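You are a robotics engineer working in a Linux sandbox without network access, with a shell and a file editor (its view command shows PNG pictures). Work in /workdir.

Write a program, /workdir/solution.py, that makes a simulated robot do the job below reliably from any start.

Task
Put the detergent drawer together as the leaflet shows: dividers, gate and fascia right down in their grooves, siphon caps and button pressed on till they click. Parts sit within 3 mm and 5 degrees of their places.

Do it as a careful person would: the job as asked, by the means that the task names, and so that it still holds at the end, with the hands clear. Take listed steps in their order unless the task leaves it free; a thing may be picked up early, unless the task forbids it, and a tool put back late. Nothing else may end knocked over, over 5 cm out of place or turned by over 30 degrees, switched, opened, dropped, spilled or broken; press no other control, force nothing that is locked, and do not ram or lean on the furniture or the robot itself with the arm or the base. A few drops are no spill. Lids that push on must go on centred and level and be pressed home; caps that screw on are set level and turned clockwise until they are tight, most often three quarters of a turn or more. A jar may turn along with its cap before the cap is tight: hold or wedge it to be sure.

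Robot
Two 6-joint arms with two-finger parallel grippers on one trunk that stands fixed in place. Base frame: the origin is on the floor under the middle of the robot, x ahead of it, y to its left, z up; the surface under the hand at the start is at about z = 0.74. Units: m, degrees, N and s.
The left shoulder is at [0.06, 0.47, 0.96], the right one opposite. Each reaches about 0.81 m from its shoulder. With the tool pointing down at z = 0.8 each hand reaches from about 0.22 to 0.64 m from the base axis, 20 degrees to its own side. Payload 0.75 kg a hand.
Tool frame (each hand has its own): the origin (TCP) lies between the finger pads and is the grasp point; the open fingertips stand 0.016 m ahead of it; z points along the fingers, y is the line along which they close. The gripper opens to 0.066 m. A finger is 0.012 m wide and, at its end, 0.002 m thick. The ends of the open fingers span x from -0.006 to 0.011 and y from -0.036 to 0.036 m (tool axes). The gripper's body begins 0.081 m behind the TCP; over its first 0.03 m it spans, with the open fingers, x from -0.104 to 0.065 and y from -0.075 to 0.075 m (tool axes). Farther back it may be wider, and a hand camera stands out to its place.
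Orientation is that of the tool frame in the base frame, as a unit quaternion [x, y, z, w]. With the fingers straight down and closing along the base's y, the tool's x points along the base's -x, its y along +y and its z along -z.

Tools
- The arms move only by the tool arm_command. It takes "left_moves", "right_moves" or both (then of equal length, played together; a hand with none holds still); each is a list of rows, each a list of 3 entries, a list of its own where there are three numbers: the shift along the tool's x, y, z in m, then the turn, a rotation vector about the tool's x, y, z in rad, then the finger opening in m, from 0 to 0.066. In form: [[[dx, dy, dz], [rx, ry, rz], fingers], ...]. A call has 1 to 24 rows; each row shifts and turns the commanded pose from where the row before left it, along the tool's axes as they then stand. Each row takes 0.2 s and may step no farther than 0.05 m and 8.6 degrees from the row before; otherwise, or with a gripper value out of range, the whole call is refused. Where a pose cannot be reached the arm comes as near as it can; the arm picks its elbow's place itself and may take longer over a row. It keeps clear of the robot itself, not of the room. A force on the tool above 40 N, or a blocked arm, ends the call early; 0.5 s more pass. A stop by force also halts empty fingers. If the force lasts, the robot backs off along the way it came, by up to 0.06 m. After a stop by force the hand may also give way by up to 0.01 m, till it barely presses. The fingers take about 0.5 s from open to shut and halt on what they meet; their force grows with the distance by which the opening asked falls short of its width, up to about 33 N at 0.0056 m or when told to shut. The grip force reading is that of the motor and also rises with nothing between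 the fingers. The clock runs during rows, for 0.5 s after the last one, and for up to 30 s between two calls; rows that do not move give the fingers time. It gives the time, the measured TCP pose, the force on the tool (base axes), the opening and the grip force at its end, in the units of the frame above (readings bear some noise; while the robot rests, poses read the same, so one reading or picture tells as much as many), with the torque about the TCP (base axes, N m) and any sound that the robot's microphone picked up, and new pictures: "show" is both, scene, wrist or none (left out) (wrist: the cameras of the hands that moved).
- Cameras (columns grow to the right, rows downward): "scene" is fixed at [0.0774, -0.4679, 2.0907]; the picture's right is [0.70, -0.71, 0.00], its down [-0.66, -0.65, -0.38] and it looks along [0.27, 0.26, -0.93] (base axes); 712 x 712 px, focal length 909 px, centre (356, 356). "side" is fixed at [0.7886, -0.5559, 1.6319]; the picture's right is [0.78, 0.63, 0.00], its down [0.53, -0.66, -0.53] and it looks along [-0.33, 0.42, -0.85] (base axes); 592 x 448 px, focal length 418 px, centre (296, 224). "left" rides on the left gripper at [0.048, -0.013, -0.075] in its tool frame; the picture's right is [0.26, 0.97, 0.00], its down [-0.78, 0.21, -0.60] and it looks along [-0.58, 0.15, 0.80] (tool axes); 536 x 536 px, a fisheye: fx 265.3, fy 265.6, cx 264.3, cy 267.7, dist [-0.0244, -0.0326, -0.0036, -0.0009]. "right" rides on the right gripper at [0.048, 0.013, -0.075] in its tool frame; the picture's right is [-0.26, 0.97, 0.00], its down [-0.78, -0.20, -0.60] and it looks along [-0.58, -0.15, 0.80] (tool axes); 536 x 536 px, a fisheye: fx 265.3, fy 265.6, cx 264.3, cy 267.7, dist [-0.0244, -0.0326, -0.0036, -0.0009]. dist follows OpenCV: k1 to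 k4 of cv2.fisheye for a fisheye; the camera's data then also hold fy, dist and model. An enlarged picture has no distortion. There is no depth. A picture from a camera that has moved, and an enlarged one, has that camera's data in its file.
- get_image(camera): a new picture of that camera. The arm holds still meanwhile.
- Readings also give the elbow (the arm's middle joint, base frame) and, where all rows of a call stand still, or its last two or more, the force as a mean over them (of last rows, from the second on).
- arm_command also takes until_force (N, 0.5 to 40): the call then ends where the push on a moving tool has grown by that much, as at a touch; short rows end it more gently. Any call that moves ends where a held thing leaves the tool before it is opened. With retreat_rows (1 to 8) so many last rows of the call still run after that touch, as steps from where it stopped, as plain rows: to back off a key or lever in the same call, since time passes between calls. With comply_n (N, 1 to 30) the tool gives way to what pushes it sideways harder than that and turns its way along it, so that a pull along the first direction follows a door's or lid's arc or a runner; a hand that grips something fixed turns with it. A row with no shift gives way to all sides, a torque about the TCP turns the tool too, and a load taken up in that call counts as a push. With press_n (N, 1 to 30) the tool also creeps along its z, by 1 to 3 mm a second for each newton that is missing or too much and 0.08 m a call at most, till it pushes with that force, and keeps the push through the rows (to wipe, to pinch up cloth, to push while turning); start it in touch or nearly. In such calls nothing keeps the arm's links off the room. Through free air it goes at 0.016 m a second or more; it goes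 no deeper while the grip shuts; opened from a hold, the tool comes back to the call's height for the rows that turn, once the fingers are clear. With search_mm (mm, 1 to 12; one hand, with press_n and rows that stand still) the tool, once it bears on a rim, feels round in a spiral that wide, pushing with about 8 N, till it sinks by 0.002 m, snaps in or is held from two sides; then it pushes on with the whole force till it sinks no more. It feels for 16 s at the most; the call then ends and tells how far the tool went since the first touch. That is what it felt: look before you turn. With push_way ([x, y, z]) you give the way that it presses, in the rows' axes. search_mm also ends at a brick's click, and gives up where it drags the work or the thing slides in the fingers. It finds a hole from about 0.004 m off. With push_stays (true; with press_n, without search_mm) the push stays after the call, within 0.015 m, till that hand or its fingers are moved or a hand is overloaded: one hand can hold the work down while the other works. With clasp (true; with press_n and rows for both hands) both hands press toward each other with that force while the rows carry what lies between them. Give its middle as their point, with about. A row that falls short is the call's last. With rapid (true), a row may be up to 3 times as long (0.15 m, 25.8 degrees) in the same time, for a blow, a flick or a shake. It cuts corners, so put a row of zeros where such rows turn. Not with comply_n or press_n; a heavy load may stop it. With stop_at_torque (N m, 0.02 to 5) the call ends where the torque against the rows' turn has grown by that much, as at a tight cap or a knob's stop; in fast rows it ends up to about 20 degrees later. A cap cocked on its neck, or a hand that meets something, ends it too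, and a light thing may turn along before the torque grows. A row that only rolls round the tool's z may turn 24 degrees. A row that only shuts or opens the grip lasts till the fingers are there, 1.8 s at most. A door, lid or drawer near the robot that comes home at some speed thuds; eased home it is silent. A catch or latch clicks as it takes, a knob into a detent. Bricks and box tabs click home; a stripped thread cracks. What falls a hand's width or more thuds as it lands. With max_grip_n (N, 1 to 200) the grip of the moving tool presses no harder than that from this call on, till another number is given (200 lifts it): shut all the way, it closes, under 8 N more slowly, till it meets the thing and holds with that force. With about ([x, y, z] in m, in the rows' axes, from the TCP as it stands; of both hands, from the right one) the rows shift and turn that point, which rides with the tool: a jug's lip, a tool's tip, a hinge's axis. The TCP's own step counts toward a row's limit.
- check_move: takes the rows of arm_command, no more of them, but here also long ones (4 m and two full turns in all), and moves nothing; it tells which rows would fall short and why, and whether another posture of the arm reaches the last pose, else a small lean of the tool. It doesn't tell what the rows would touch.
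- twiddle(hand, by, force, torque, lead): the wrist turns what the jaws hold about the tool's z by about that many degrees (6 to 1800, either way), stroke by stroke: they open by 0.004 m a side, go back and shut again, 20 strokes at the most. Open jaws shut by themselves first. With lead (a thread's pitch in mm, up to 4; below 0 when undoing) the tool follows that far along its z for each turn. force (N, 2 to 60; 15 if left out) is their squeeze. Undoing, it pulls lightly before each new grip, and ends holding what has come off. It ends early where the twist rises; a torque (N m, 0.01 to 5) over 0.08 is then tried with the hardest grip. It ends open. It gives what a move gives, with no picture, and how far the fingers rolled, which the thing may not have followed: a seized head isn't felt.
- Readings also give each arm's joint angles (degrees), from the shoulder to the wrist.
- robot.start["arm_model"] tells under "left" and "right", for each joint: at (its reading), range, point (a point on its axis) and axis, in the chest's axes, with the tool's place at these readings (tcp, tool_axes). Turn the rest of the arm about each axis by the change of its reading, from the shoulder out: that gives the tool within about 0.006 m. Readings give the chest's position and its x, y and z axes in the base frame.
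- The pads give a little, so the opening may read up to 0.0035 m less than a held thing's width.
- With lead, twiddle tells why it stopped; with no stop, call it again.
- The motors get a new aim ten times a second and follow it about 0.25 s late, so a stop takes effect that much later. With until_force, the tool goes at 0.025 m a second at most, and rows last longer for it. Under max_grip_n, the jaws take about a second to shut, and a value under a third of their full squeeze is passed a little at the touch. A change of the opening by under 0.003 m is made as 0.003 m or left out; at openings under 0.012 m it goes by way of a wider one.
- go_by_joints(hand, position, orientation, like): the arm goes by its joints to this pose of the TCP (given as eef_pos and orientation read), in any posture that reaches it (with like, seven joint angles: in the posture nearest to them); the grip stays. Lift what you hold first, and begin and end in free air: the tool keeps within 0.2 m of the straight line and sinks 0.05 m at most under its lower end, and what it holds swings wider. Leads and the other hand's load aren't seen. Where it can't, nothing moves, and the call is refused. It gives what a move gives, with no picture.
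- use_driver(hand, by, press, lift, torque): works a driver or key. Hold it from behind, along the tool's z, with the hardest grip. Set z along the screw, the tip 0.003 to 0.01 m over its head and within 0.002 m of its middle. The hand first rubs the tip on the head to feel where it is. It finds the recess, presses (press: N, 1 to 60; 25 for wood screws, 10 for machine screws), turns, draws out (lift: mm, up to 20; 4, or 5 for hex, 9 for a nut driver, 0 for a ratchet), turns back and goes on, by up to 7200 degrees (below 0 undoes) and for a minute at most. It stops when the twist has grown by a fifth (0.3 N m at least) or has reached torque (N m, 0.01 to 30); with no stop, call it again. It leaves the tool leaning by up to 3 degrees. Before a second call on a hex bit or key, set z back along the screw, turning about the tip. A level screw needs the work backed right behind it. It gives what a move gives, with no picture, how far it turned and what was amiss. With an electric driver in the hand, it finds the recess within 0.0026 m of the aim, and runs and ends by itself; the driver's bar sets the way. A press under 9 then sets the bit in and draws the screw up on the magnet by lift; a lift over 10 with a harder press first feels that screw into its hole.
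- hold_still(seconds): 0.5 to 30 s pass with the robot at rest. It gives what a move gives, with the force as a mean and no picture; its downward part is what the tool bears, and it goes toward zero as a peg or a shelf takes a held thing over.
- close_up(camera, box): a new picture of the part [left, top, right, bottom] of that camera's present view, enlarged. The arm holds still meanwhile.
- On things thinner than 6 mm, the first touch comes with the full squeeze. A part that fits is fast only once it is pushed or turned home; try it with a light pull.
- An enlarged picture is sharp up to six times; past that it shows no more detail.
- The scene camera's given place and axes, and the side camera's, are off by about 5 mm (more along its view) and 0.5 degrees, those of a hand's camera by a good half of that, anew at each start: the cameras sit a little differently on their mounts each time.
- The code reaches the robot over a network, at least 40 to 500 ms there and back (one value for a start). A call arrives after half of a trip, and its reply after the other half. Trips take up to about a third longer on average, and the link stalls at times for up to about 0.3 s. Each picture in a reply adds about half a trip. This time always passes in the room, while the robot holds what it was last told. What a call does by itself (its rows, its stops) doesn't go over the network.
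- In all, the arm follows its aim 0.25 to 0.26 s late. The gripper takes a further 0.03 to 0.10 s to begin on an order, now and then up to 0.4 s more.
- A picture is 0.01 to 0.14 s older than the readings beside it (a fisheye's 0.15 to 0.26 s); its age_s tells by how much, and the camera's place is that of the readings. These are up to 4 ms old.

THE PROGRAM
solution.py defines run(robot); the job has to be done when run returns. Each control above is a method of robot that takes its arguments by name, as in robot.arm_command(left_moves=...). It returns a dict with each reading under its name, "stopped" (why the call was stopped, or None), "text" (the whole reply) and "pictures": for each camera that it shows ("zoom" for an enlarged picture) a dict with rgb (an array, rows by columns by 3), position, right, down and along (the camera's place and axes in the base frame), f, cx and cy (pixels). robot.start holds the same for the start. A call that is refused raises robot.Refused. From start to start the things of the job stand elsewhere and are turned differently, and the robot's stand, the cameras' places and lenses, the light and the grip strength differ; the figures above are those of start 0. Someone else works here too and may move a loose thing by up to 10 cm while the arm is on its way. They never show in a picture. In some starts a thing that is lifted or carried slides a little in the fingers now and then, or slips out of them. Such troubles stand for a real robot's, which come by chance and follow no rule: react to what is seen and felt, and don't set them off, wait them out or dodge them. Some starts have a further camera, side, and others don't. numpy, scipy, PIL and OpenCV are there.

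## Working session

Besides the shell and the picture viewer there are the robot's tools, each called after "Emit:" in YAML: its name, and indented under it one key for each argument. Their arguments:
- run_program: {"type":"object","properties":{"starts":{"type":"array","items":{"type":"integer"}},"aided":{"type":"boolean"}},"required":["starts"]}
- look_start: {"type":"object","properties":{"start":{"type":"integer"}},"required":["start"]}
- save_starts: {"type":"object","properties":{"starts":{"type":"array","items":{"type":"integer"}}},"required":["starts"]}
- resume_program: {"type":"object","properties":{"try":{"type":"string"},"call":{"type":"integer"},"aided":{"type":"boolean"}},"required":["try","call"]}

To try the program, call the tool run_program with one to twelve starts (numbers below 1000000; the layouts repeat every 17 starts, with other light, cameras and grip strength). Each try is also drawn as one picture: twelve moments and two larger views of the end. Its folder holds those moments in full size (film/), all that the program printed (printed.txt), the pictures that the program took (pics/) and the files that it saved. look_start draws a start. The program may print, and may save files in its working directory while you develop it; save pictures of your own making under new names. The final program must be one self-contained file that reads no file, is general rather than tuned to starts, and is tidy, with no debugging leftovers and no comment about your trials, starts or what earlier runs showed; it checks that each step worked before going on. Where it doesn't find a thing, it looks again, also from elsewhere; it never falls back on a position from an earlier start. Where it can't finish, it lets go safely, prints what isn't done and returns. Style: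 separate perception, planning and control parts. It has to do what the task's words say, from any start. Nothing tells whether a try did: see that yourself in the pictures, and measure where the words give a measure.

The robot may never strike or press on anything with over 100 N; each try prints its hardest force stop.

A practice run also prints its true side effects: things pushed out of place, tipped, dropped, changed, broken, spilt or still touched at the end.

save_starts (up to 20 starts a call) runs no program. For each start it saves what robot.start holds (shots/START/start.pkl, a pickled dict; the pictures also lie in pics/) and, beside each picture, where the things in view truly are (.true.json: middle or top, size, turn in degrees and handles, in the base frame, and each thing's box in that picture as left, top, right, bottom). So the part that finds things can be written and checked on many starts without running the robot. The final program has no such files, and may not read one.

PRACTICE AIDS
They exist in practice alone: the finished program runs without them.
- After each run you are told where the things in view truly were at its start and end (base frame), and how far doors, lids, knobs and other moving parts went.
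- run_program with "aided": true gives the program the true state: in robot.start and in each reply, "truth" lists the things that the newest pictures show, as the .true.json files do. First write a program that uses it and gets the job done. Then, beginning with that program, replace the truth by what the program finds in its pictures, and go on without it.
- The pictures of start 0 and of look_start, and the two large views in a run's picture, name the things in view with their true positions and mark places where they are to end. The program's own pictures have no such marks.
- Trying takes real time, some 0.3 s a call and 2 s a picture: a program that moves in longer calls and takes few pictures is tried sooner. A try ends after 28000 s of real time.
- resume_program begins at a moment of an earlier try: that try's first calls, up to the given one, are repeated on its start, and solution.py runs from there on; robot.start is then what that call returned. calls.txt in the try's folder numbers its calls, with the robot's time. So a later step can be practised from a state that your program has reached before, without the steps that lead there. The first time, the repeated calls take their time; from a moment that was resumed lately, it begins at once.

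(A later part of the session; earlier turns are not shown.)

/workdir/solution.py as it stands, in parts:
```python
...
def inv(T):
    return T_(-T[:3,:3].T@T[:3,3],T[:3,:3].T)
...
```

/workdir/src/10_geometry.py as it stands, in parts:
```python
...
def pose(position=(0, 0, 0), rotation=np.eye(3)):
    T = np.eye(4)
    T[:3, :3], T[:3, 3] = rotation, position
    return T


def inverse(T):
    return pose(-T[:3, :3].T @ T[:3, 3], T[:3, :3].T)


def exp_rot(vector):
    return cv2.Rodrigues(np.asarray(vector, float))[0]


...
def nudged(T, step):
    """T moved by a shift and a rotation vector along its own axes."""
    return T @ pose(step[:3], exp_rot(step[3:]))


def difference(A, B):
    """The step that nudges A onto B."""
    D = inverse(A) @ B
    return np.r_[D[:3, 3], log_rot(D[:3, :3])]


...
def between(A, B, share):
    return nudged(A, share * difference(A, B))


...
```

View /workdir/view/a.png

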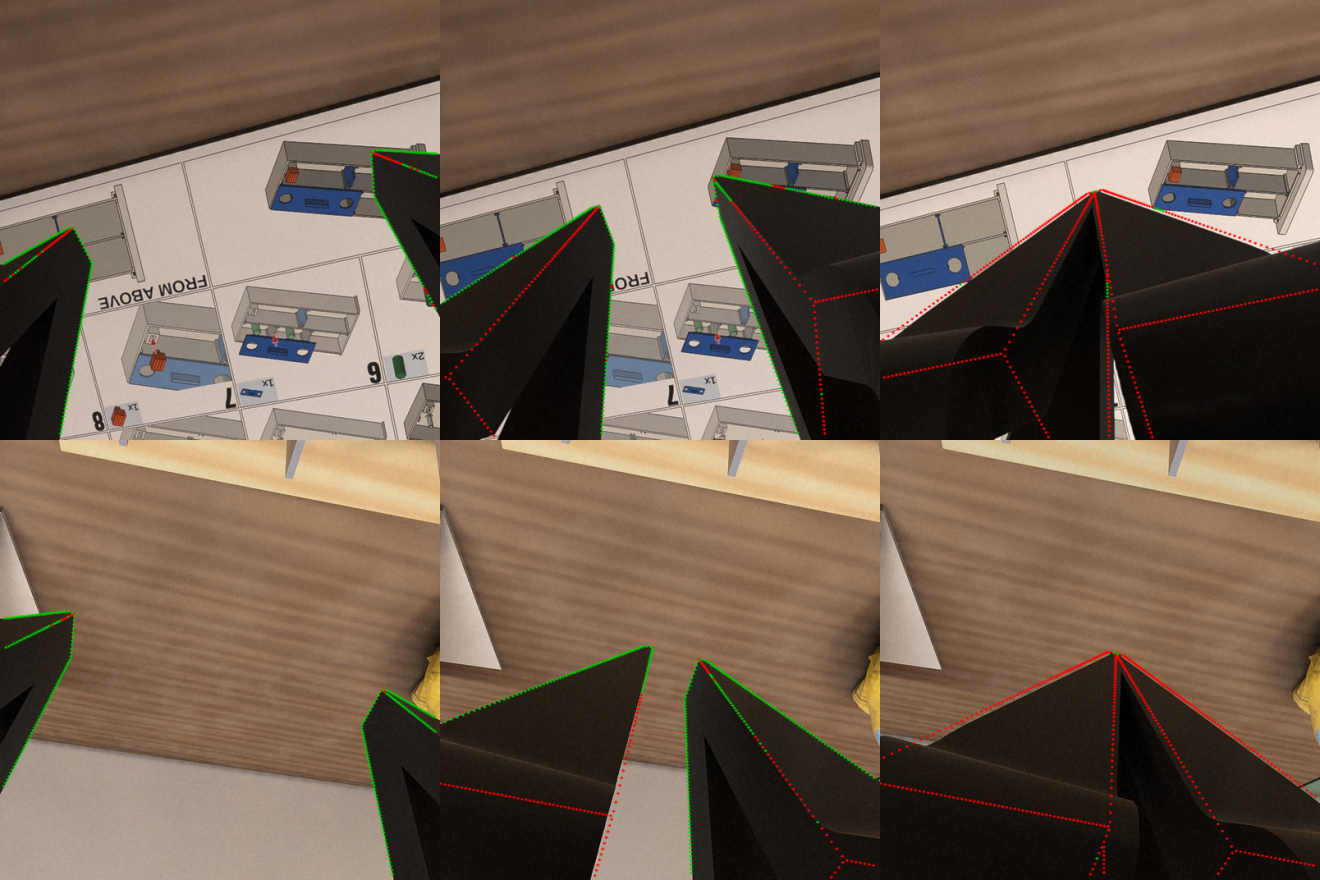

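```bash
cd /workdir
cat > src/20_kinematics.py <<'E'
class Kinematics:
    """One arm: turn, shoulder, elbow, forearm roll, wrist and tool roll, in radians."""

    def __init__(self, model, chest):
        points = np.array(model["point"]) + chest
        self.shoulder = points[1]
        upper = points[3] - points[1]
        self.upper, self.fore = norm(upper), norm(points[5] - points[3])
        self.hand = norm(np.array(model["tcp"]) + chest - points[5])
        outward = np.cross(model["axis"][1], Z)
        self.bend = np.arctan2(upper @ outward, upper[2]) - np.radians(model["at"][1])
        self.limits = np.radians(np.delete(model["range"], 2, axis=0))
        sense = np.sign(model["axis"][0][2])
        self.sense = np.array([sense, 1, 1, sense, 1, sense])

    def from_reading(self, angles):
        return np.radians(np.delete(angles, 2)) * self.sense

    def links(self, q):
        """The tool's pose, and a point and the direction of each joint's axis."""
        base = exp_rot(Z * q[0])
        elbow = self.shoulder + self.upper * (base @ exp_rot(Y * (q[1] + self.bend)))[:, 2]
        forearm = base @ exp_rot(Y * (q[1] + q[2]))
        wrist = elbow + self.fore * forearm[:, 2]
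        rolled = forearm @ exp_rot(Z * q[3])
        R = rolled @ exp_rot(Y * q[4]) @ exp_rot(Z * q[5])
        points = np.array([self.shoulder, self.shoulder, elbow, wrist, wrist, wrist])
        axes = np.array([Z, base[:, 1], base[:, 1], forearm[:, 2], rolled[:, 1], R[:, 2]])
        return pose(wrist + self.hand * R[:, 2], R), points, axes

    def forward(self, q):
        return self.links(q)[0]

    def jacobian(self, q):
        """Nudge of the tool for a turn of each joint."""
        T, points, axes = self.links(q)
        return np.c_[np.cross(axes, T[:3, 3] - points) @ T[:3, :3], axes @ T[:3, :3]].T

    def solve(self, T):
        """Joint angles for poses (..., 4, 4); out of reach the arm is stretched toward them."""
        R = T[..., :3, :3]
        wrist = T[..., :3, 3] - self.hand * R[..., 2] - self.shoulder
        turn = np.arctan2(wrist[..., 1], wrist[..., 0])
        reach = np.minimum(norm(wrist, axis=-1), self.upper + self.fore - 1e-6)
        slant = np.arctan2(np.hypot(wrist[..., 0], wrist[..., 1]), wrist[..., 2])
        spare = (self.upper ** 2 - self.fore ** 2) / reach
        upper = slant - np.arccos(np.clip((reach + spare) / (2 * self.upper), -1, 1))
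        fore = slant + np.arccos(np.clip((reach - spare) / (2 * self.fore), -1, 1))
        c, s, cf, sf = np.cos(turn), np.sin(turn), np.cos(fore), np.sin(fore)
        forearm = np.stack([np.stack([c * cf, s * cf, -sf], -1), np.stack([-s, c, 0 * c], -1),
                            np.stack([c * sf, s * sf, cf], -1)], -2)
        W = forearm @ R
        return np.stack([turn, upper - self.bend, fore - upper + self.bend,
                         np.arctan2(W[..., 1, 2], W[..., 0, 2]), np.arccos(np.clip(W[..., 2, 2], -1, 1)),
                         np.arctan2(W[..., 2, 1], -W[..., 2, 0])], -1)

    def slack(self, q):
        """Degrees to the nearest joint limit, stretched elbow or straight wrist."""
        room = np.minimum(q - self.limits[:, 0], self.limits[:, 1] - q)
        elbow = (q[..., 2] - self.bend - np.radians(10)) / 2
        wrist = q[..., 4] - np.radians(14)
        return np.degrees(np.minimum(np.minimum(room.min(-1), elbow), wrist))
E
cat > src/35_calibration.py <<'E'
class Calibration:
    """Learns where a tool truly is, given its readings, from what its camera sees.

    The error is a sum of joint offsets, offsets fixed in the room and in the tool, a part that
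    drifts as the posture changes, and play, which any small move may change.
    """

    STEADY = np.r_[np.radians([1.0, 1.2, 1.5, 3.0, 3.0, 3.0]), np.full(3, 0.008), np.radians([0.7] * 3),
                   np.full(3, 0.003), np.radians([0.7] * 3)]
    DRIFT = np.r_[np.full(3, 0.0018), np.radians([0.6] * 3)]
    PLAY = np.r_[np.full(3, 0.0006), np.radians([0.3] * 3)]

    def __init__(self, kinematics, q):
        self.kinematics, self.q = kinematics, q
        self.state = np.zeros(30)
        self.covariance = np.diag(np.r_[self.STEADY, self.DRIFT, self.PLAY] ** 2)

    def _fading(self, q):
        way = np.degrees(norm(q - self.q))
        return np.r_[np.ones(18), np.full(6, np.exp(-way / 60)), np.full(6, np.exp(-way / 1.5))]

    def _basis(self, q):
        R = self.kinematics.forward(q)[:3, :3]
        room = np.kron(np.eye(2), R.T)
        J = self.kinematics.jacobian(q)
        return np.hstack([J, room, np.eye(6), room, room])

    def error(self, q):
        return self._basis(q) @ (self.state * self._fading(q))

    def true_pose(self, q):
        return nudged(self.kinematics.forward(q), self.error(q))

    def joints_for(self, T):
        """The joint readings at which the tool truly stands at T."""
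        q = self.kinematics.solve(T)
        for _ in range(5):
            q = self.kinematics.solve(T @ inverse(nudged(np.eye(4), self.error(q))))
        return q

    def move_to(self, q):
        fading = self._fading(q)
        fresh = np.r_[np.zeros(18), self.DRIFT, self.PLAY] ** 2 * (1 - fading ** 2)
        self.state = self.state * fading
        self.covariance = self.covariance * np.outer(fading, fading) + np.diag(fresh)
        self.q = q

    def uncertainty(self):
        A = self._basis(self.q)
        return A @ self.covariance @ A.T

    def learn(self, T, covariance):
        """Takes in a fit of the tool's pose that began from this calibration's own belief."""
        A, prior = self._basis(self.q), self.uncertainty()
        gain = self.covariance @ A.T @ np.linalg.inv(prior)
        self.state = self.state + gain @ (difference(self.kinematics.forward(self.q), T) - A @ self.state)
        self.covariance = self.covariance - 0.97 * gain @ (prior - covariance) @ gain.T
E
cat > src/60_arm.py <<'E'
# ======================================================================================
# Control: one arm
# ======================================================================================

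class Friction:
    """Learns by how much each joint sags from its command and trails it when it moves."""

    def __init__(self):
        self.sag = np.radians([0.0, 0.35, 0.0, 0.1, 0.25, 0.0])
        self.drag = np.radians([0.1, 0.8, 0.6, 0.25, 0.3, 0.25])
        self.covariance = np.tile(np.diag(np.radians([0.3, 0.15]) ** 2), (6, 1, 1))

    def doubt(self, degrees):
        self.covariance[:, 0, 0] += np.radians(degrees) ** 2
        self.covariance[:, 1, 1] += np.radians(degrees / 4) ** 2

    def command(self, q, way):
        return q - self.sag + way * self.drag

    def learn(self, command, q, way):
        for j in np.flatnonzero(np.abs(way) > 0.99):
            row, P = np.array([1.0, -way[j]]), self.covariance[j]
            gain = P @ row / (row @ P @ row + np.radians(0.07) ** 2)
            step = gain * (q[j] - command[j] - self.sag[j] + way[j] * self.drag[j])
            self.sag[j] += step[0]
            self.drag[j] = np.clip(self.drag[j] + step[1], 0, np.radians(1.8))
            self.covariance[j] = P - np.outer(gain, row @ P)


class Arm:
    """Moves one tool to true poses, through its calibration and against its friction."""

    def __init__(self, robot, side):
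        self.robot, self.side = robot, side
        start = robot.start
        self.kinematics = Kinematics(start["arm_model"][side], np.array(start["chest position"]))
        self.q = self.kinematics.solve(self._read_pose(start))
        self.calibration = Calibration(self.kinematics, self.q)
        self.friction = Friction()
        self.command = self.kinematics.forward(self.q)
        self.opening = self.width = start[side + "_width"]
        self.force, self.reply = np.zeros(3), start

    def _read_pose(self, reply):
        R = Rotation.from_quat(reply[self.side + "_orientation"]).as_matrix()
        return pose(reply[self.side + "_eef_pos"], R)

    def note(self, reading):
        self.q = self.kinematics.solve(reading)
        self.calibration.move_to(self.q)

    def tool(self):
        return self.calibration.true_pose(self.q)

    def _send(self, commands, **options):
        """Plays joint commands as rows; tells whether they ran to their end."""
        rows, ends = [], []
        for q in commands:
            start, goal = ends[-1] if ends else self.command, self.kinematics.forward(q)
            distance, angle = gap(start, goal)
            count = int(max(distance / 0.048, angle / 8.3)) + 1
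            for k in range(count):
                end = between(start, goal, (k + 1) / count)
                step = difference(ends[-1] if ends else self.command, end)
                rows.append([step[:3].tolist(), step[3:].tolist(), self.opening])
                ends.append(end)
        for first in range(0, len(rows), 24):
            self.reply = self.robot.arm_command(**{self.side + "_moves": rows[first:first + 24]}, **options)
            self.command = ends[min(first + 24, len(rows)) - 1]
            self.width = self.reply[self.side + "_width"]
            self.force = np.array(self.reply[self.side + "_wrist_force"])
            self.note(self._read_pose(self.reply))
            if self.reply["stopped"]:
                self.command = self.kinematics.forward(self.friction.command(self.q, 0))
                self.friction.doubt(0.7)
                return False
        return True

    def follow(self, path, free=True, **options):
        """Goes through joint postures, one a row, and then takes the strain off the joints."""
        start, path = self.q, np.array(path)
        steps = np.diff(np.vstack([start, path]), axis=0) * len(path)
        ways = np.clip(steps / np.radians(0.06), -1, 1)
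        commands = [self.friction.command(start, 0.7 * ways[0])]
        commands += [self.friction.command(q, way) for q, way in zip(path, ways)]
        strained = commands[-1]
        done = self._send(commands + [strained] * 2 + [self.friction.command(path[-1], 0)], **options)
        self.friction.doubt(0.03 + 0.004 * np.degrees(norm(self.q - start)))
        if done and free:
            self.friction.learn(strained, self.q, ways[-1])
        return done

    def line(self, goal, speed=0.06, free=True, **options):
        """Takes the tool along a straight line, at about this speed."""
        start = self.tool()
        distance, angle = gap(start, goal)
        count = int(max(distance, np.radians(angle) * 0.25) / (0.2 * speed)) + 1
        path = [self.calibration.joints_for(between(start, goal, (k + 1) / count)) for k in range(count)]
        return self.follow(path, free, **options)
E
cat > tools/devlog.py <<'E'
import pickle as _pickle, time as _time
np.set_printoptions(precision=2,suppress=True,linewidth=170)
U=np.repeat([MM,np.radians(1)],3)
class Log:
    def __init__(s,robot):
        s.r=robot;s.start=robot.start;s.Refused=robot.Refused;s.f=open('log.pkl','wb');s.n=0
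        s.dump('start',{},robot.start)
    def dump(s,name,kw,r):
        d=dict(r);d['pictures']={k:{a:b for a,b in v.items() if a!='rgb'} for k,v in r.get('pictures',{}).items()}
        _pickle.dump((name,kw,d,_time.time()),s.f);s.f.flush()
    def __getattr__(s,name):
        def f(**kw):
            r=getattr(s.r,name)(**kw);s.n+=1;s.dump(name,kw,r)
            return r
        return f
E
cat > exp/e5.py <<'E'
DOWN=np.diag([-1.,1,-1])
def run(robot):
    robot=Log(robot);A=Arm(robot,'right')
    T0=pose((0.42,-0.12,0.86),rot(Z,10)@rot(Y,-15)@DOWN)
    A.line(T0,0.15);rng=np.random.default_rng(0)
    for i in range(26):
        s=[3,3,0.7,0.7,10,0.7][i%6] 
        G=nudged(T0 if s>5 else A.tool(),rng.normal(size=6)*U*[s,s,s,s/5,s/5,s/5]);o=[]
        for k in range(4):
            A.line(G,0.02);o.append(gap(A.tool(),G))
            if k==0: e=np.degrees(A.q-A.kinematics.solve(G))
        print(s,' '.join(f'{a*1000:.1f}/{b:.2f}' for a,b in o),e,np.degrees(A.friction.drag) if i%5==0 else '')
E
cat src/*.py tools/devlog.py exp/e5.py > solution.py
```

```text
(no output)
```

Emit:
run_program:
  starts: [3]

```text
start 3: the program ran to its end; ended at 197 s after 105 calls; force stops 0; side effects: none; picture: runs/008_start3/film.png
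truly, at the start (base frame, m): detergent drawer middle [0.459, -0.142, 0.764], turned 178.0 degrees; long divider middle [0.556, -0.439, 0.771], turned -91.0 degrees; short divider middle [0.535, 0.117, 0.771], turned -90.0 degrees; short divider middle [0.535, 0.052, 0.771], turned -90.0 degrees; liquid gate middle [0.425, 0.084, 0.776], turned -90.0 degrees; softener cover middle [0.476, -0.437, 0.759], turned -91.0 degrees; drawer fascia middle [0.556, 0.274, 0.775], turned 97.0 degrees; siphon cap middle [0.356, -0.342, 0.757], turned -94.0 degrees; siphon cap middle [0.366, -0.424, 0.757], turned -126.0 degrees; release button middle [0.445, -0.557, 0.757], turned -63.0 degrees; divider board middle [0.485, 0.122, 0.75], turned -90.0 degrees; siphon board middle [0.471, -0.437, 0.751], turned -91.0 degrees; drawer leaflet middle [0.734, -0.198, 0.873], turned -90.0 degrees
truly, at the end (base frame, m): detergent drawer middle [0.459, -0.142, 0.764], turned 178.0 degrees; long divider middle [0.556, -0.439, 0.771], turned -91.0 degrees; short divider middle [0.535, 0.117, 0.771], turned -90.0 degrees; short divider middle [0.535, 0.052, 0.771], turned -90.0 degrees; liquid gate middle [0.425, 0.084, 0.776], turned -90.0 degrees; softener cover middle [0.476, -0.437, 0.759], turned -91.0 degrees; drawer fascia middle [0.556, 0.274, 0.775], turned 97.0 degrees; siphon cap middle [0.356, -0.342, 0.757], turned -94.0 degrees; siphon cap middle [0.366, -0.424, 0.757], turned -126.0 degrees; release button middle [0.445, -0.557, 0.757], turned -63.0 degrees; divider board middle [0.485, 0.122, 0.75], turned -90.0 degrees; drawer leaflet middle [0.734, -0.198, 0.873], turned -90.0 degrees; siphon board middle [0.471, -0.437, 0.751], turned -91.0 degrees
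3 4.7/0.52 3.3/0.15 0.4/0.36 0.5/0.27 [-0.09 -0.07  0.79  0.07 -0.37 -0.38] [0.1  0.74 0.46 0.24 0.14 0.18]
3 1.7/0.25 1.1/0.19 1.9/0.34 1.5/0.21 [ 0.12 -0.12  0.31  0.1  -0.19  0.29] 
0.7 1.2/0.22 1.0/0.17 0.9/0.25 1.5/0.23 [0.   0.02 0.1  0.07 0.09 0.02] 
0.7 1.1/0.13 1.0/0.07 0.3/0.24 1.2/0.23 [ 0.    0.05 -0.27  0.19  0.25 -0.11] 
10 0.9/0.40 0.9/0.19 2.3/0.51 1.2/0.24 [-0.04  0.1  -0.    0.06 -0.07 -0.46] 
0.7 0.7/0.27 1.0/0.32 0.5/0.21 0.6/0.30 [-0.05 -0.12  0.05  0.25 -0.02 -0.03] [0.14 0.79 0.46 0.1  0.   0.12]
3 1.6/0.36 1.4/0.21 0.9/0.27 0.2/0.25 [ 0.05  0.27 -0.31 -0.17 -0.    0.49] 
3 1.0/0.38 1.5/0.15 1.5/0.07 0.2/0.20 [-0.01  0.03 -0.3   0.09  0.45 -0.44] 
0.7 1.2/0.26 0.8/0.17 0.1/0.17 0.5/0.09 [ 0.07  0.04 -0.11 -0.03 -0.11  0.25] 
0.7 0.7/0.34 1.1/0.21 2.0/0.54 2.6/0.27 [-0.02 -0.16  0.21  0.19 -0.33 -0.02] 
10 1.8/0.24 1.7/0.11 0.6/0.22 1.3/0.21 [-0.01 -0.25  0.23  0.12  0.21 -0.21] [0.13 0.82 0.47 0.07 0.07 0.11]
0.7 2.1/0.39 2.2/0.24 0.9/0.13 0.7/0.10 [ 0.01  0.06 -0.32 -0.24  0.07  0.42] 
3 0.9/0.23 2.2/0.18 0.9/0.28 0.5/0.21 [ 0.06 -0.13  0.06 -0.05  0.04  0.31] 
3 1.9/0.03 0.8/0.03 0.8/0.14 0.9/0.14 [ 0.22  0.06 -0.15 -0.04  0.09  0.24] 
0.7 1.2/0.10 0.7/0.14 3.0/0.60 1.4/0.27 [-0.06 -0.13  0.24 -0.08 -0.06 -0.03] 
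0.7 1.4/0.27 2.7/0.18 0.6/0.33 1.1/0.14 [-0.02  0.22 -0.18 -0.25  0.08  0.  ] [0.1  0.81 0.4  0.01 0.07 0.04]
10 1.9/0.39 1.4/0.41 1.7/0.43 0.5/0.32 [-0.19 -0.14  0.34 -0.14 -0.45  0.22] 
0.7 1.3/0.20 1.5/0.12 2.0/0.10 1.3/0.10 [ 0.11  0.03  0.16 -0.03 -0.24 -0.04] 
3 3.0/0.31 1.1/0.17 1.4/0.10 0.5/0.11 [-0.24 -0.27  0.55  0.25 -0.08 -0.49] 
3 2.0/0.29 1.6/0.12 0.9/0.09 1.3/0.17 [ 0.1  -0.18  0.25 -0.03  0.23  0.19] 
0.7 1.0/0.22 1.3/0.13 0.4/0.15 1.3/0.31 [-0.01 -0.06 -0.01 -0.16 -0.1   0.1 ] [0.11 0.82 0.4  0.01 0.1  0.04]
0.7 1.6/0.21 0.7/0.18 0.3/0.26 0.9/0.33 [-0.12  0.04 -0.21  0.14 -0.04 -0.23] 
10 2.2/0.25 0.8/0.31 0.8/0.33 0.4/0.34 [ 0.24  0.38 -0.4  -0.29  0.16  0.31] 
0.7 0.9/0.25 1.4/0.41 1.7/0.18 0.6/0.09 [-0.12 -0.2   0.39  0.09 -0.37 -0.29] 
3 1.1/0.19 1.3/0.19 1.2/0.18 1.2/0.08 [-0.07  0.12 -0.23  0.18 -0.03 -0.22] 
3 0.7/0.26 1.5/0.09 0.3/0.15 0.5/0.11 [-0.1   0.08 -0.06  0.1   0.03  0.09] [0.11 0.82 0.39 0.04 0.09 0.06]
```

```bash
cd /workdir && ls -la . src tools exp runs
```

```text
.:
total 76
drwxr-xr-x 10 agent agent  4096 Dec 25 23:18 .
drwxr-xr-x 22 root  root   4096 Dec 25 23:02 ..
drwxr-xr-x  2 agent agent  4096 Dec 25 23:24 exp
drwxr-xr-x  2 agent agent  4096 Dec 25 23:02 pics
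drwxr-xr-x  9 agent agent  4096 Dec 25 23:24 runs
drwxr-xr-x 19 agent agent  4096 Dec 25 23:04 shots
-rw-r--r--  1 agent agent 31011 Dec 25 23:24 solution.py
drwxr-xr-x  2 agent agent  4096 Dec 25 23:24 src
drwxr-xr-x  3 agent agent  4096 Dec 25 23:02 start0
drwxr-xr-x  2 agent agent  4096 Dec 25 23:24 tools
drwxr-xr-x  2 agent agent  4096 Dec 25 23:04 view

exp:
total 84
drwxr-xr-x  2 agent agent 4096 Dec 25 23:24 .
drwxr-xr-x 10 agent agent 4096 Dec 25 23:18 ..
-rw-r--r--  1 agent agent 1512 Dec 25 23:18 armerr.py
-rw-r--r--  1 agent agent 3246 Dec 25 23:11 base.py
-rw-r--r--  1 agent agent 5127 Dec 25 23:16 drawer.pkl
-rw-r--r--  1 agent agent 5283 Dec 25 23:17 drawer2.pkl
-rw-r--r--  1 agent agent 1117 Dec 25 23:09 e1.py
-rw-r--r--  1 agent agent  839 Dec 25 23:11 e2.py
-rw-r--r--  1 agent agent 1245 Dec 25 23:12 e3.py
-rw-r--r--  1 agent agent 1304 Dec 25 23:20 e4.py
-rw-r--r--  1 agent agent  591 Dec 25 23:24 e5.py
-rw-r--r--  1 agent agent 1144 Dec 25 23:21 fric.py
-rw-r--r--  1 agent agent 1109 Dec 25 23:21 grip.py
-rw-r--r--  1 agent agent 2062 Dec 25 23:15 m_drawer.py
-rw-r--r--  1 agent agent 1034 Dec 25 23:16 m_drawer2.py
-rw-r--r--  1 agent agent 1581 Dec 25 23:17 m_drawer3.py
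-rw-r--r--  1 agent agent 2773 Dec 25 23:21 m_finger.py
-rw-r--r--  1 agent agent 3776 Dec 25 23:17 m_parts.py
-rw-r--r--  1 agent agent 1665 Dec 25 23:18 m_parts2.py

runs:
total 36
drwxr-xr-x  9 agent agent 4096 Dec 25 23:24 .
drwxr-xr-x 10 agent agent 4096 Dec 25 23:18 ..
drwxr-xr-x  4 agent agent 4096 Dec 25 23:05 002_start8
drwxr-xr-x  4 agent agent 4096 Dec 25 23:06 003_start8
drwxr-xr-x  4 agent agent 4096 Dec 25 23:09 004_start8
drwxr-xr-x  4 agent agent 4096 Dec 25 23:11 005_start3
drwxr-xr-x  4 agent agent 4096 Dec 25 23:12 006_start3
drwxr-xr-x  4 agent agent 4096 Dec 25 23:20 007_start1
drwxr-xr-x  4 agent agent 4096 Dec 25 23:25 008_start3

src:
total 48
drwxr-xr-x  2 agent agent  4096 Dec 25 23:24 .
drwxr-xr-x 10 agent agent  4096 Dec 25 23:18 ..
-rw-r--r--  1 agent agent   250 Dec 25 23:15 00_head.py
-rw-r--r--  1 agent agent  4026 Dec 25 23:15 10_geometry.py
-rw-r--r--  1 agent agent  3325 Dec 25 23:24 20_kinematics.py
-rw-r--r--  1 agent agent 14950 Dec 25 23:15 30_edges.py
-rw-r--r--  1 agent agent  2441 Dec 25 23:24 35_calibration.py
-rw-r--r--  1 agent agent  4767 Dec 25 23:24 60_arm.py

tools:
total 24
drwxr-xr-x  2 agent agent 4096 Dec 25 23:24 .
drwxr-xr-x 10 agent agent 4096 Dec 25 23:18 ..
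-rw-r--r--  1 agent agent 1314 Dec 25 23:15 dev.py
-rw-r--r--  1 agent agent  661 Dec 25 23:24 devlog.py
-rw-r--r--  1 agent agent  617 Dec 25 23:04 mont.py
-rw-r--r--  1 agent agent 2794 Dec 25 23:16 pfit.py
```

```bash
cd /workdir && cat src/00_head.py src/10_geometry.py src/20_kinematics.py
```

```text
"""Puts the detergent drawer together as its leaflet shows."""

import itertools

import cv2
import numpy as np
from numpy.linalg import norm
from scipy import ndimage
from scipy.spatial import ConvexHull
from scipy.spatial.transform import Rotation
# ======================================================================================
# Geometry
# ======================================================================================

MM = 1e-3
X, Y, Z = np.eye(3)


def pose(position=(0, 0, 0), rotation=np.eye(3)):
    T = np.eye(4)
    T[:3, :3], T[:3, 3] = rotation, position
    return T


def inverse(T):
    return pose(-T[:3, :3].T @ T[:3, 3], T[:3, :3].T)


def exp_rot(vector):
    return cv2.Rodrigues(np.asarray(vector, float))[0]


def log_rot(R):
    return Rotation.from_matrix(R).as_rotvec()


def rot(axis, degrees):
    return exp_rot(np.asarray(axis, float) * np.radians(degrees))


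def apply(T, points):
    return np.asarray(points, float) @ T[:3, :3].T + T[:3, 3]


def shifted(T, shift):
    return pose(T[:3, 3] + shift, T[:3, :3])


def turned(T, R, about):
    """T turned by R about a point, both given in the frame that T is given in."""
    return pose(about + R @ (T[:3, 3] - about), R @ T[:3, :3])


def nudged(T, step):
    """T moved by a shift and a rotation vector along its own axes."""
    return T @ pose(step[:3], exp_rot(step[3:]))


def difference(A, B):
    """The step that nudges A onto B."""
    D = inverse(A) @ B
    return np.r_[D[:3, 3], log_rot(D[:3, :3])]


def gap(A, B):
    """Distance (m) and angle (degrees) between two poses."""
    step = difference(A, B)
    return norm(step[:3]), np.degrees(norm(step[3:]))


def between(A, B, share):
    return nudged(A, share * difference(A, B))


def unit(v):
    return v / (norm(v, axis=-1, keepdims=True) + 1e-12)


def wrap(degrees):
    return (degrees + 180.0) % 360.0 - 180.0


def heading(v):
    return np.degrees(np.arctan2(v[1], v[0]))


def flat_pose(x, y, z, yaw):
    return pose((x, y, z), rot(Z, yaw))


class Solid:
    """A convex piece of a shape, given by its corners in millimetres."""

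    def __init__(self, corners, tone):
        self.corners = np.asarray(corners, float) * MM
        self.tone = tone
        hull = ConvexHull(self.corners / MM)
        planes, face_of = [], []
        for equation in hull.equations:
            same = [i for i, p in enumerate(planes) if np.abs(p - equation).max() < 1e-5]
            face_of.append(same[0] if same else len(planes))
            if not same:
                planes.append(equation)
        self.normals = np.array(planes)[:, :3]
        self.offsets = -np.array(planes)[:, 3] * MM
        edges = {}
        for a, (simplex, neighbours) in enumerate(zip(hull.simplices, hull.neighbors)):
            for k, b in enumerate(neighbours):
                if face_of[a] < face_of[b]:
                    edges[tuple(sorted(np.delete(simplex, k)))] = (face_of[a], face_of[b])
        self.edges = np.array(list(edges))
        self.edge_faces = np.array(list(edges.values()))
        self.centre = (self.corners.min(0) + self.corners.max(0)) / 2
        self.radius = norm(self.corners - self.centre, axis=1).max()

    def cast(self, origin, rays):
        """Distance along each ray to this solid (inf for a miss) and the face that is hit."""
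        slopes = rays @ self.normals.T
        room = self.offsets - self.normals @ origin
        slopes[np.abs(slopes) < 1e-12] = 1e-12
        t = room / slopes
        entering = np.where(slopes < 0, t, -np.inf)
        face = entering.argmax(1)
        near = entering[np.arange(len(rays)), face]
        far = np.where(slopes > 0, t, np.inf).min(1)
        return np.where((near < far) & (near > 0), near, np.inf), face

    def distance(self, points):
        """A lower bound of the distance from each point, negative inside."""
        return (points @ self.normals.T - self.offsets).max(1)


def box(xs, ys, zs):
    return [(x, y, z) for x in xs for y in ys for z in zs]


def lathe(profile, x=0.0, y=0.0, sides=24):
    """Corners of a body of revolution about z from (radius, z) pairs."""
    angles = np.linspace(0, 2 * np.pi, sides, endpoint=False)
    return [(x + r * np.cos(a), y + r * np.sin(a), z) for r, z in profile for a in angles]
class Kinematics:
    """One arm: turn, shoulder, elbow, forearm roll, wrist and tool roll, in radians."""

    def __init__(self, model, chest):
        points = np.array(model["point"]) + chest
        self.shoulder = points[1]
        upper = points[3] - points[1]
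        self.upper, self.fore = norm(upper), norm(points[5] - points[3])
        self.hand = norm(np.array(model["tcp"]) + chest - points[5])
        outward = np.cross(model["axis"][1], Z)
        self.bend = np.arctan2(upper @ outward, upper[2]) - np.radians(model["at"][1])
        self.limits = np.radians(np.delete(model["range"], 2, axis=0))
        sense = np.sign(model["axis"][0][2])
        self.sense = np.array([sense, 1, 1, sense, 1, sense])

    def from_reading(self, angles):
        return np.radians(np.delete(angles, 2)) * self.sense

    def links(self, q):
        """The tool's pose, and a point and the direction of each joint's axis."""
        base = exp_rot(Z * q[0])
        elbow = self.shoulder + self.upper * (base @ exp_rot(Y * (q[1] + self.bend)))[:, 2]
        forearm = base @ exp_rot(Y * (q[1] + q[2]))
        wrist = elbow + self.fore * forearm[:, 2]
        rolled = forearm @ exp_rot(Z * q[3])
        R = rolled @ exp_rot(Y * q[4]) @ exp_rot(Z * q[5])
        points = np.array([self.shoulder, self.shoulder, elbow, wrist, wrist, wrist])
        axes = np.array([Z, base[:, 1], base[:, 1], forearm[:, 2], rolled[:, 1], R[:, 2]])
        return pose(wrist + self.hand * R[:, 2], R), points, axes

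    def forward(self, q):
        return self.links(q)[0]

    def jacobian(self, q):
        """Nudge of the tool for a turn of each joint."""
        T, points, axes = self.links(q)
        return np.c_[np.cross(axes, T[:3, 3] - points) @ T[:3, :3], axes @ T[:3, :3]].T

    def solve(self, T):
        """Joint angles for poses (..., 4, 4); out of reach the arm is stretched toward them."""
        R = T[..., :3, :3]
        wrist = T[..., :3, 3] - self.hand * R[..., 2] - self.shoulder
        turn = np.arctan2(wrist[..., 1], wrist[..., 0])
        reach = np.minimum(norm(wrist, axis=-1), self.upper + self.fore - 1e-6)
        slant = np.arctan2(np.hypot(wrist[..., 0], wrist[..., 1]), wrist[..., 2])
        spare = (self.upper ** 2 - self.fore ** 2) / reach
        upper = slant - np.arccos(np.clip((reach + spare) / (2 * self.upper), -1, 1))
        fore = slant + np.arccos(np.clip((reach - spare) / (2 * self.fore), -1, 1))
        c, s, cf, sf = np.cos(turn), np.sin(turn), np.cos(fore), np.sin(fore)
        forearm = np.stack([np.stack([c * cf, s * cf, -sf], -1), np.stack([-s, c, 0 * c], -1),
                            np.stack([c * sf, s * sf, cf], -1)], -2)
        W = forearm @ R
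        return np.stack([turn, upper - self.bend, fore - upper + self.bend,
                         np.arctan2(W[..., 1, 2], W[..., 0, 2]), np.arccos(np.clip(W[..., 2, 2], -1, 1)),
                         np.arctan2(W[..., 2, 1], -W[..., 2, 0])], -1)

    def slack(self, q):
        """Degrees to the nearest joint limit, stretched elbow or straight wrist."""
        room = np.minimum(q - self.limits[:, 0], self.limits[:, 1] - q)
        elbow = (q[..., 2] - self.bend - np.radians(10)) / 2
        wrist = q[..., 4] - np.radians(14)
        return np.degrees(np.minimum(np.minimum(room.min(-1), elbow), wrist))
```

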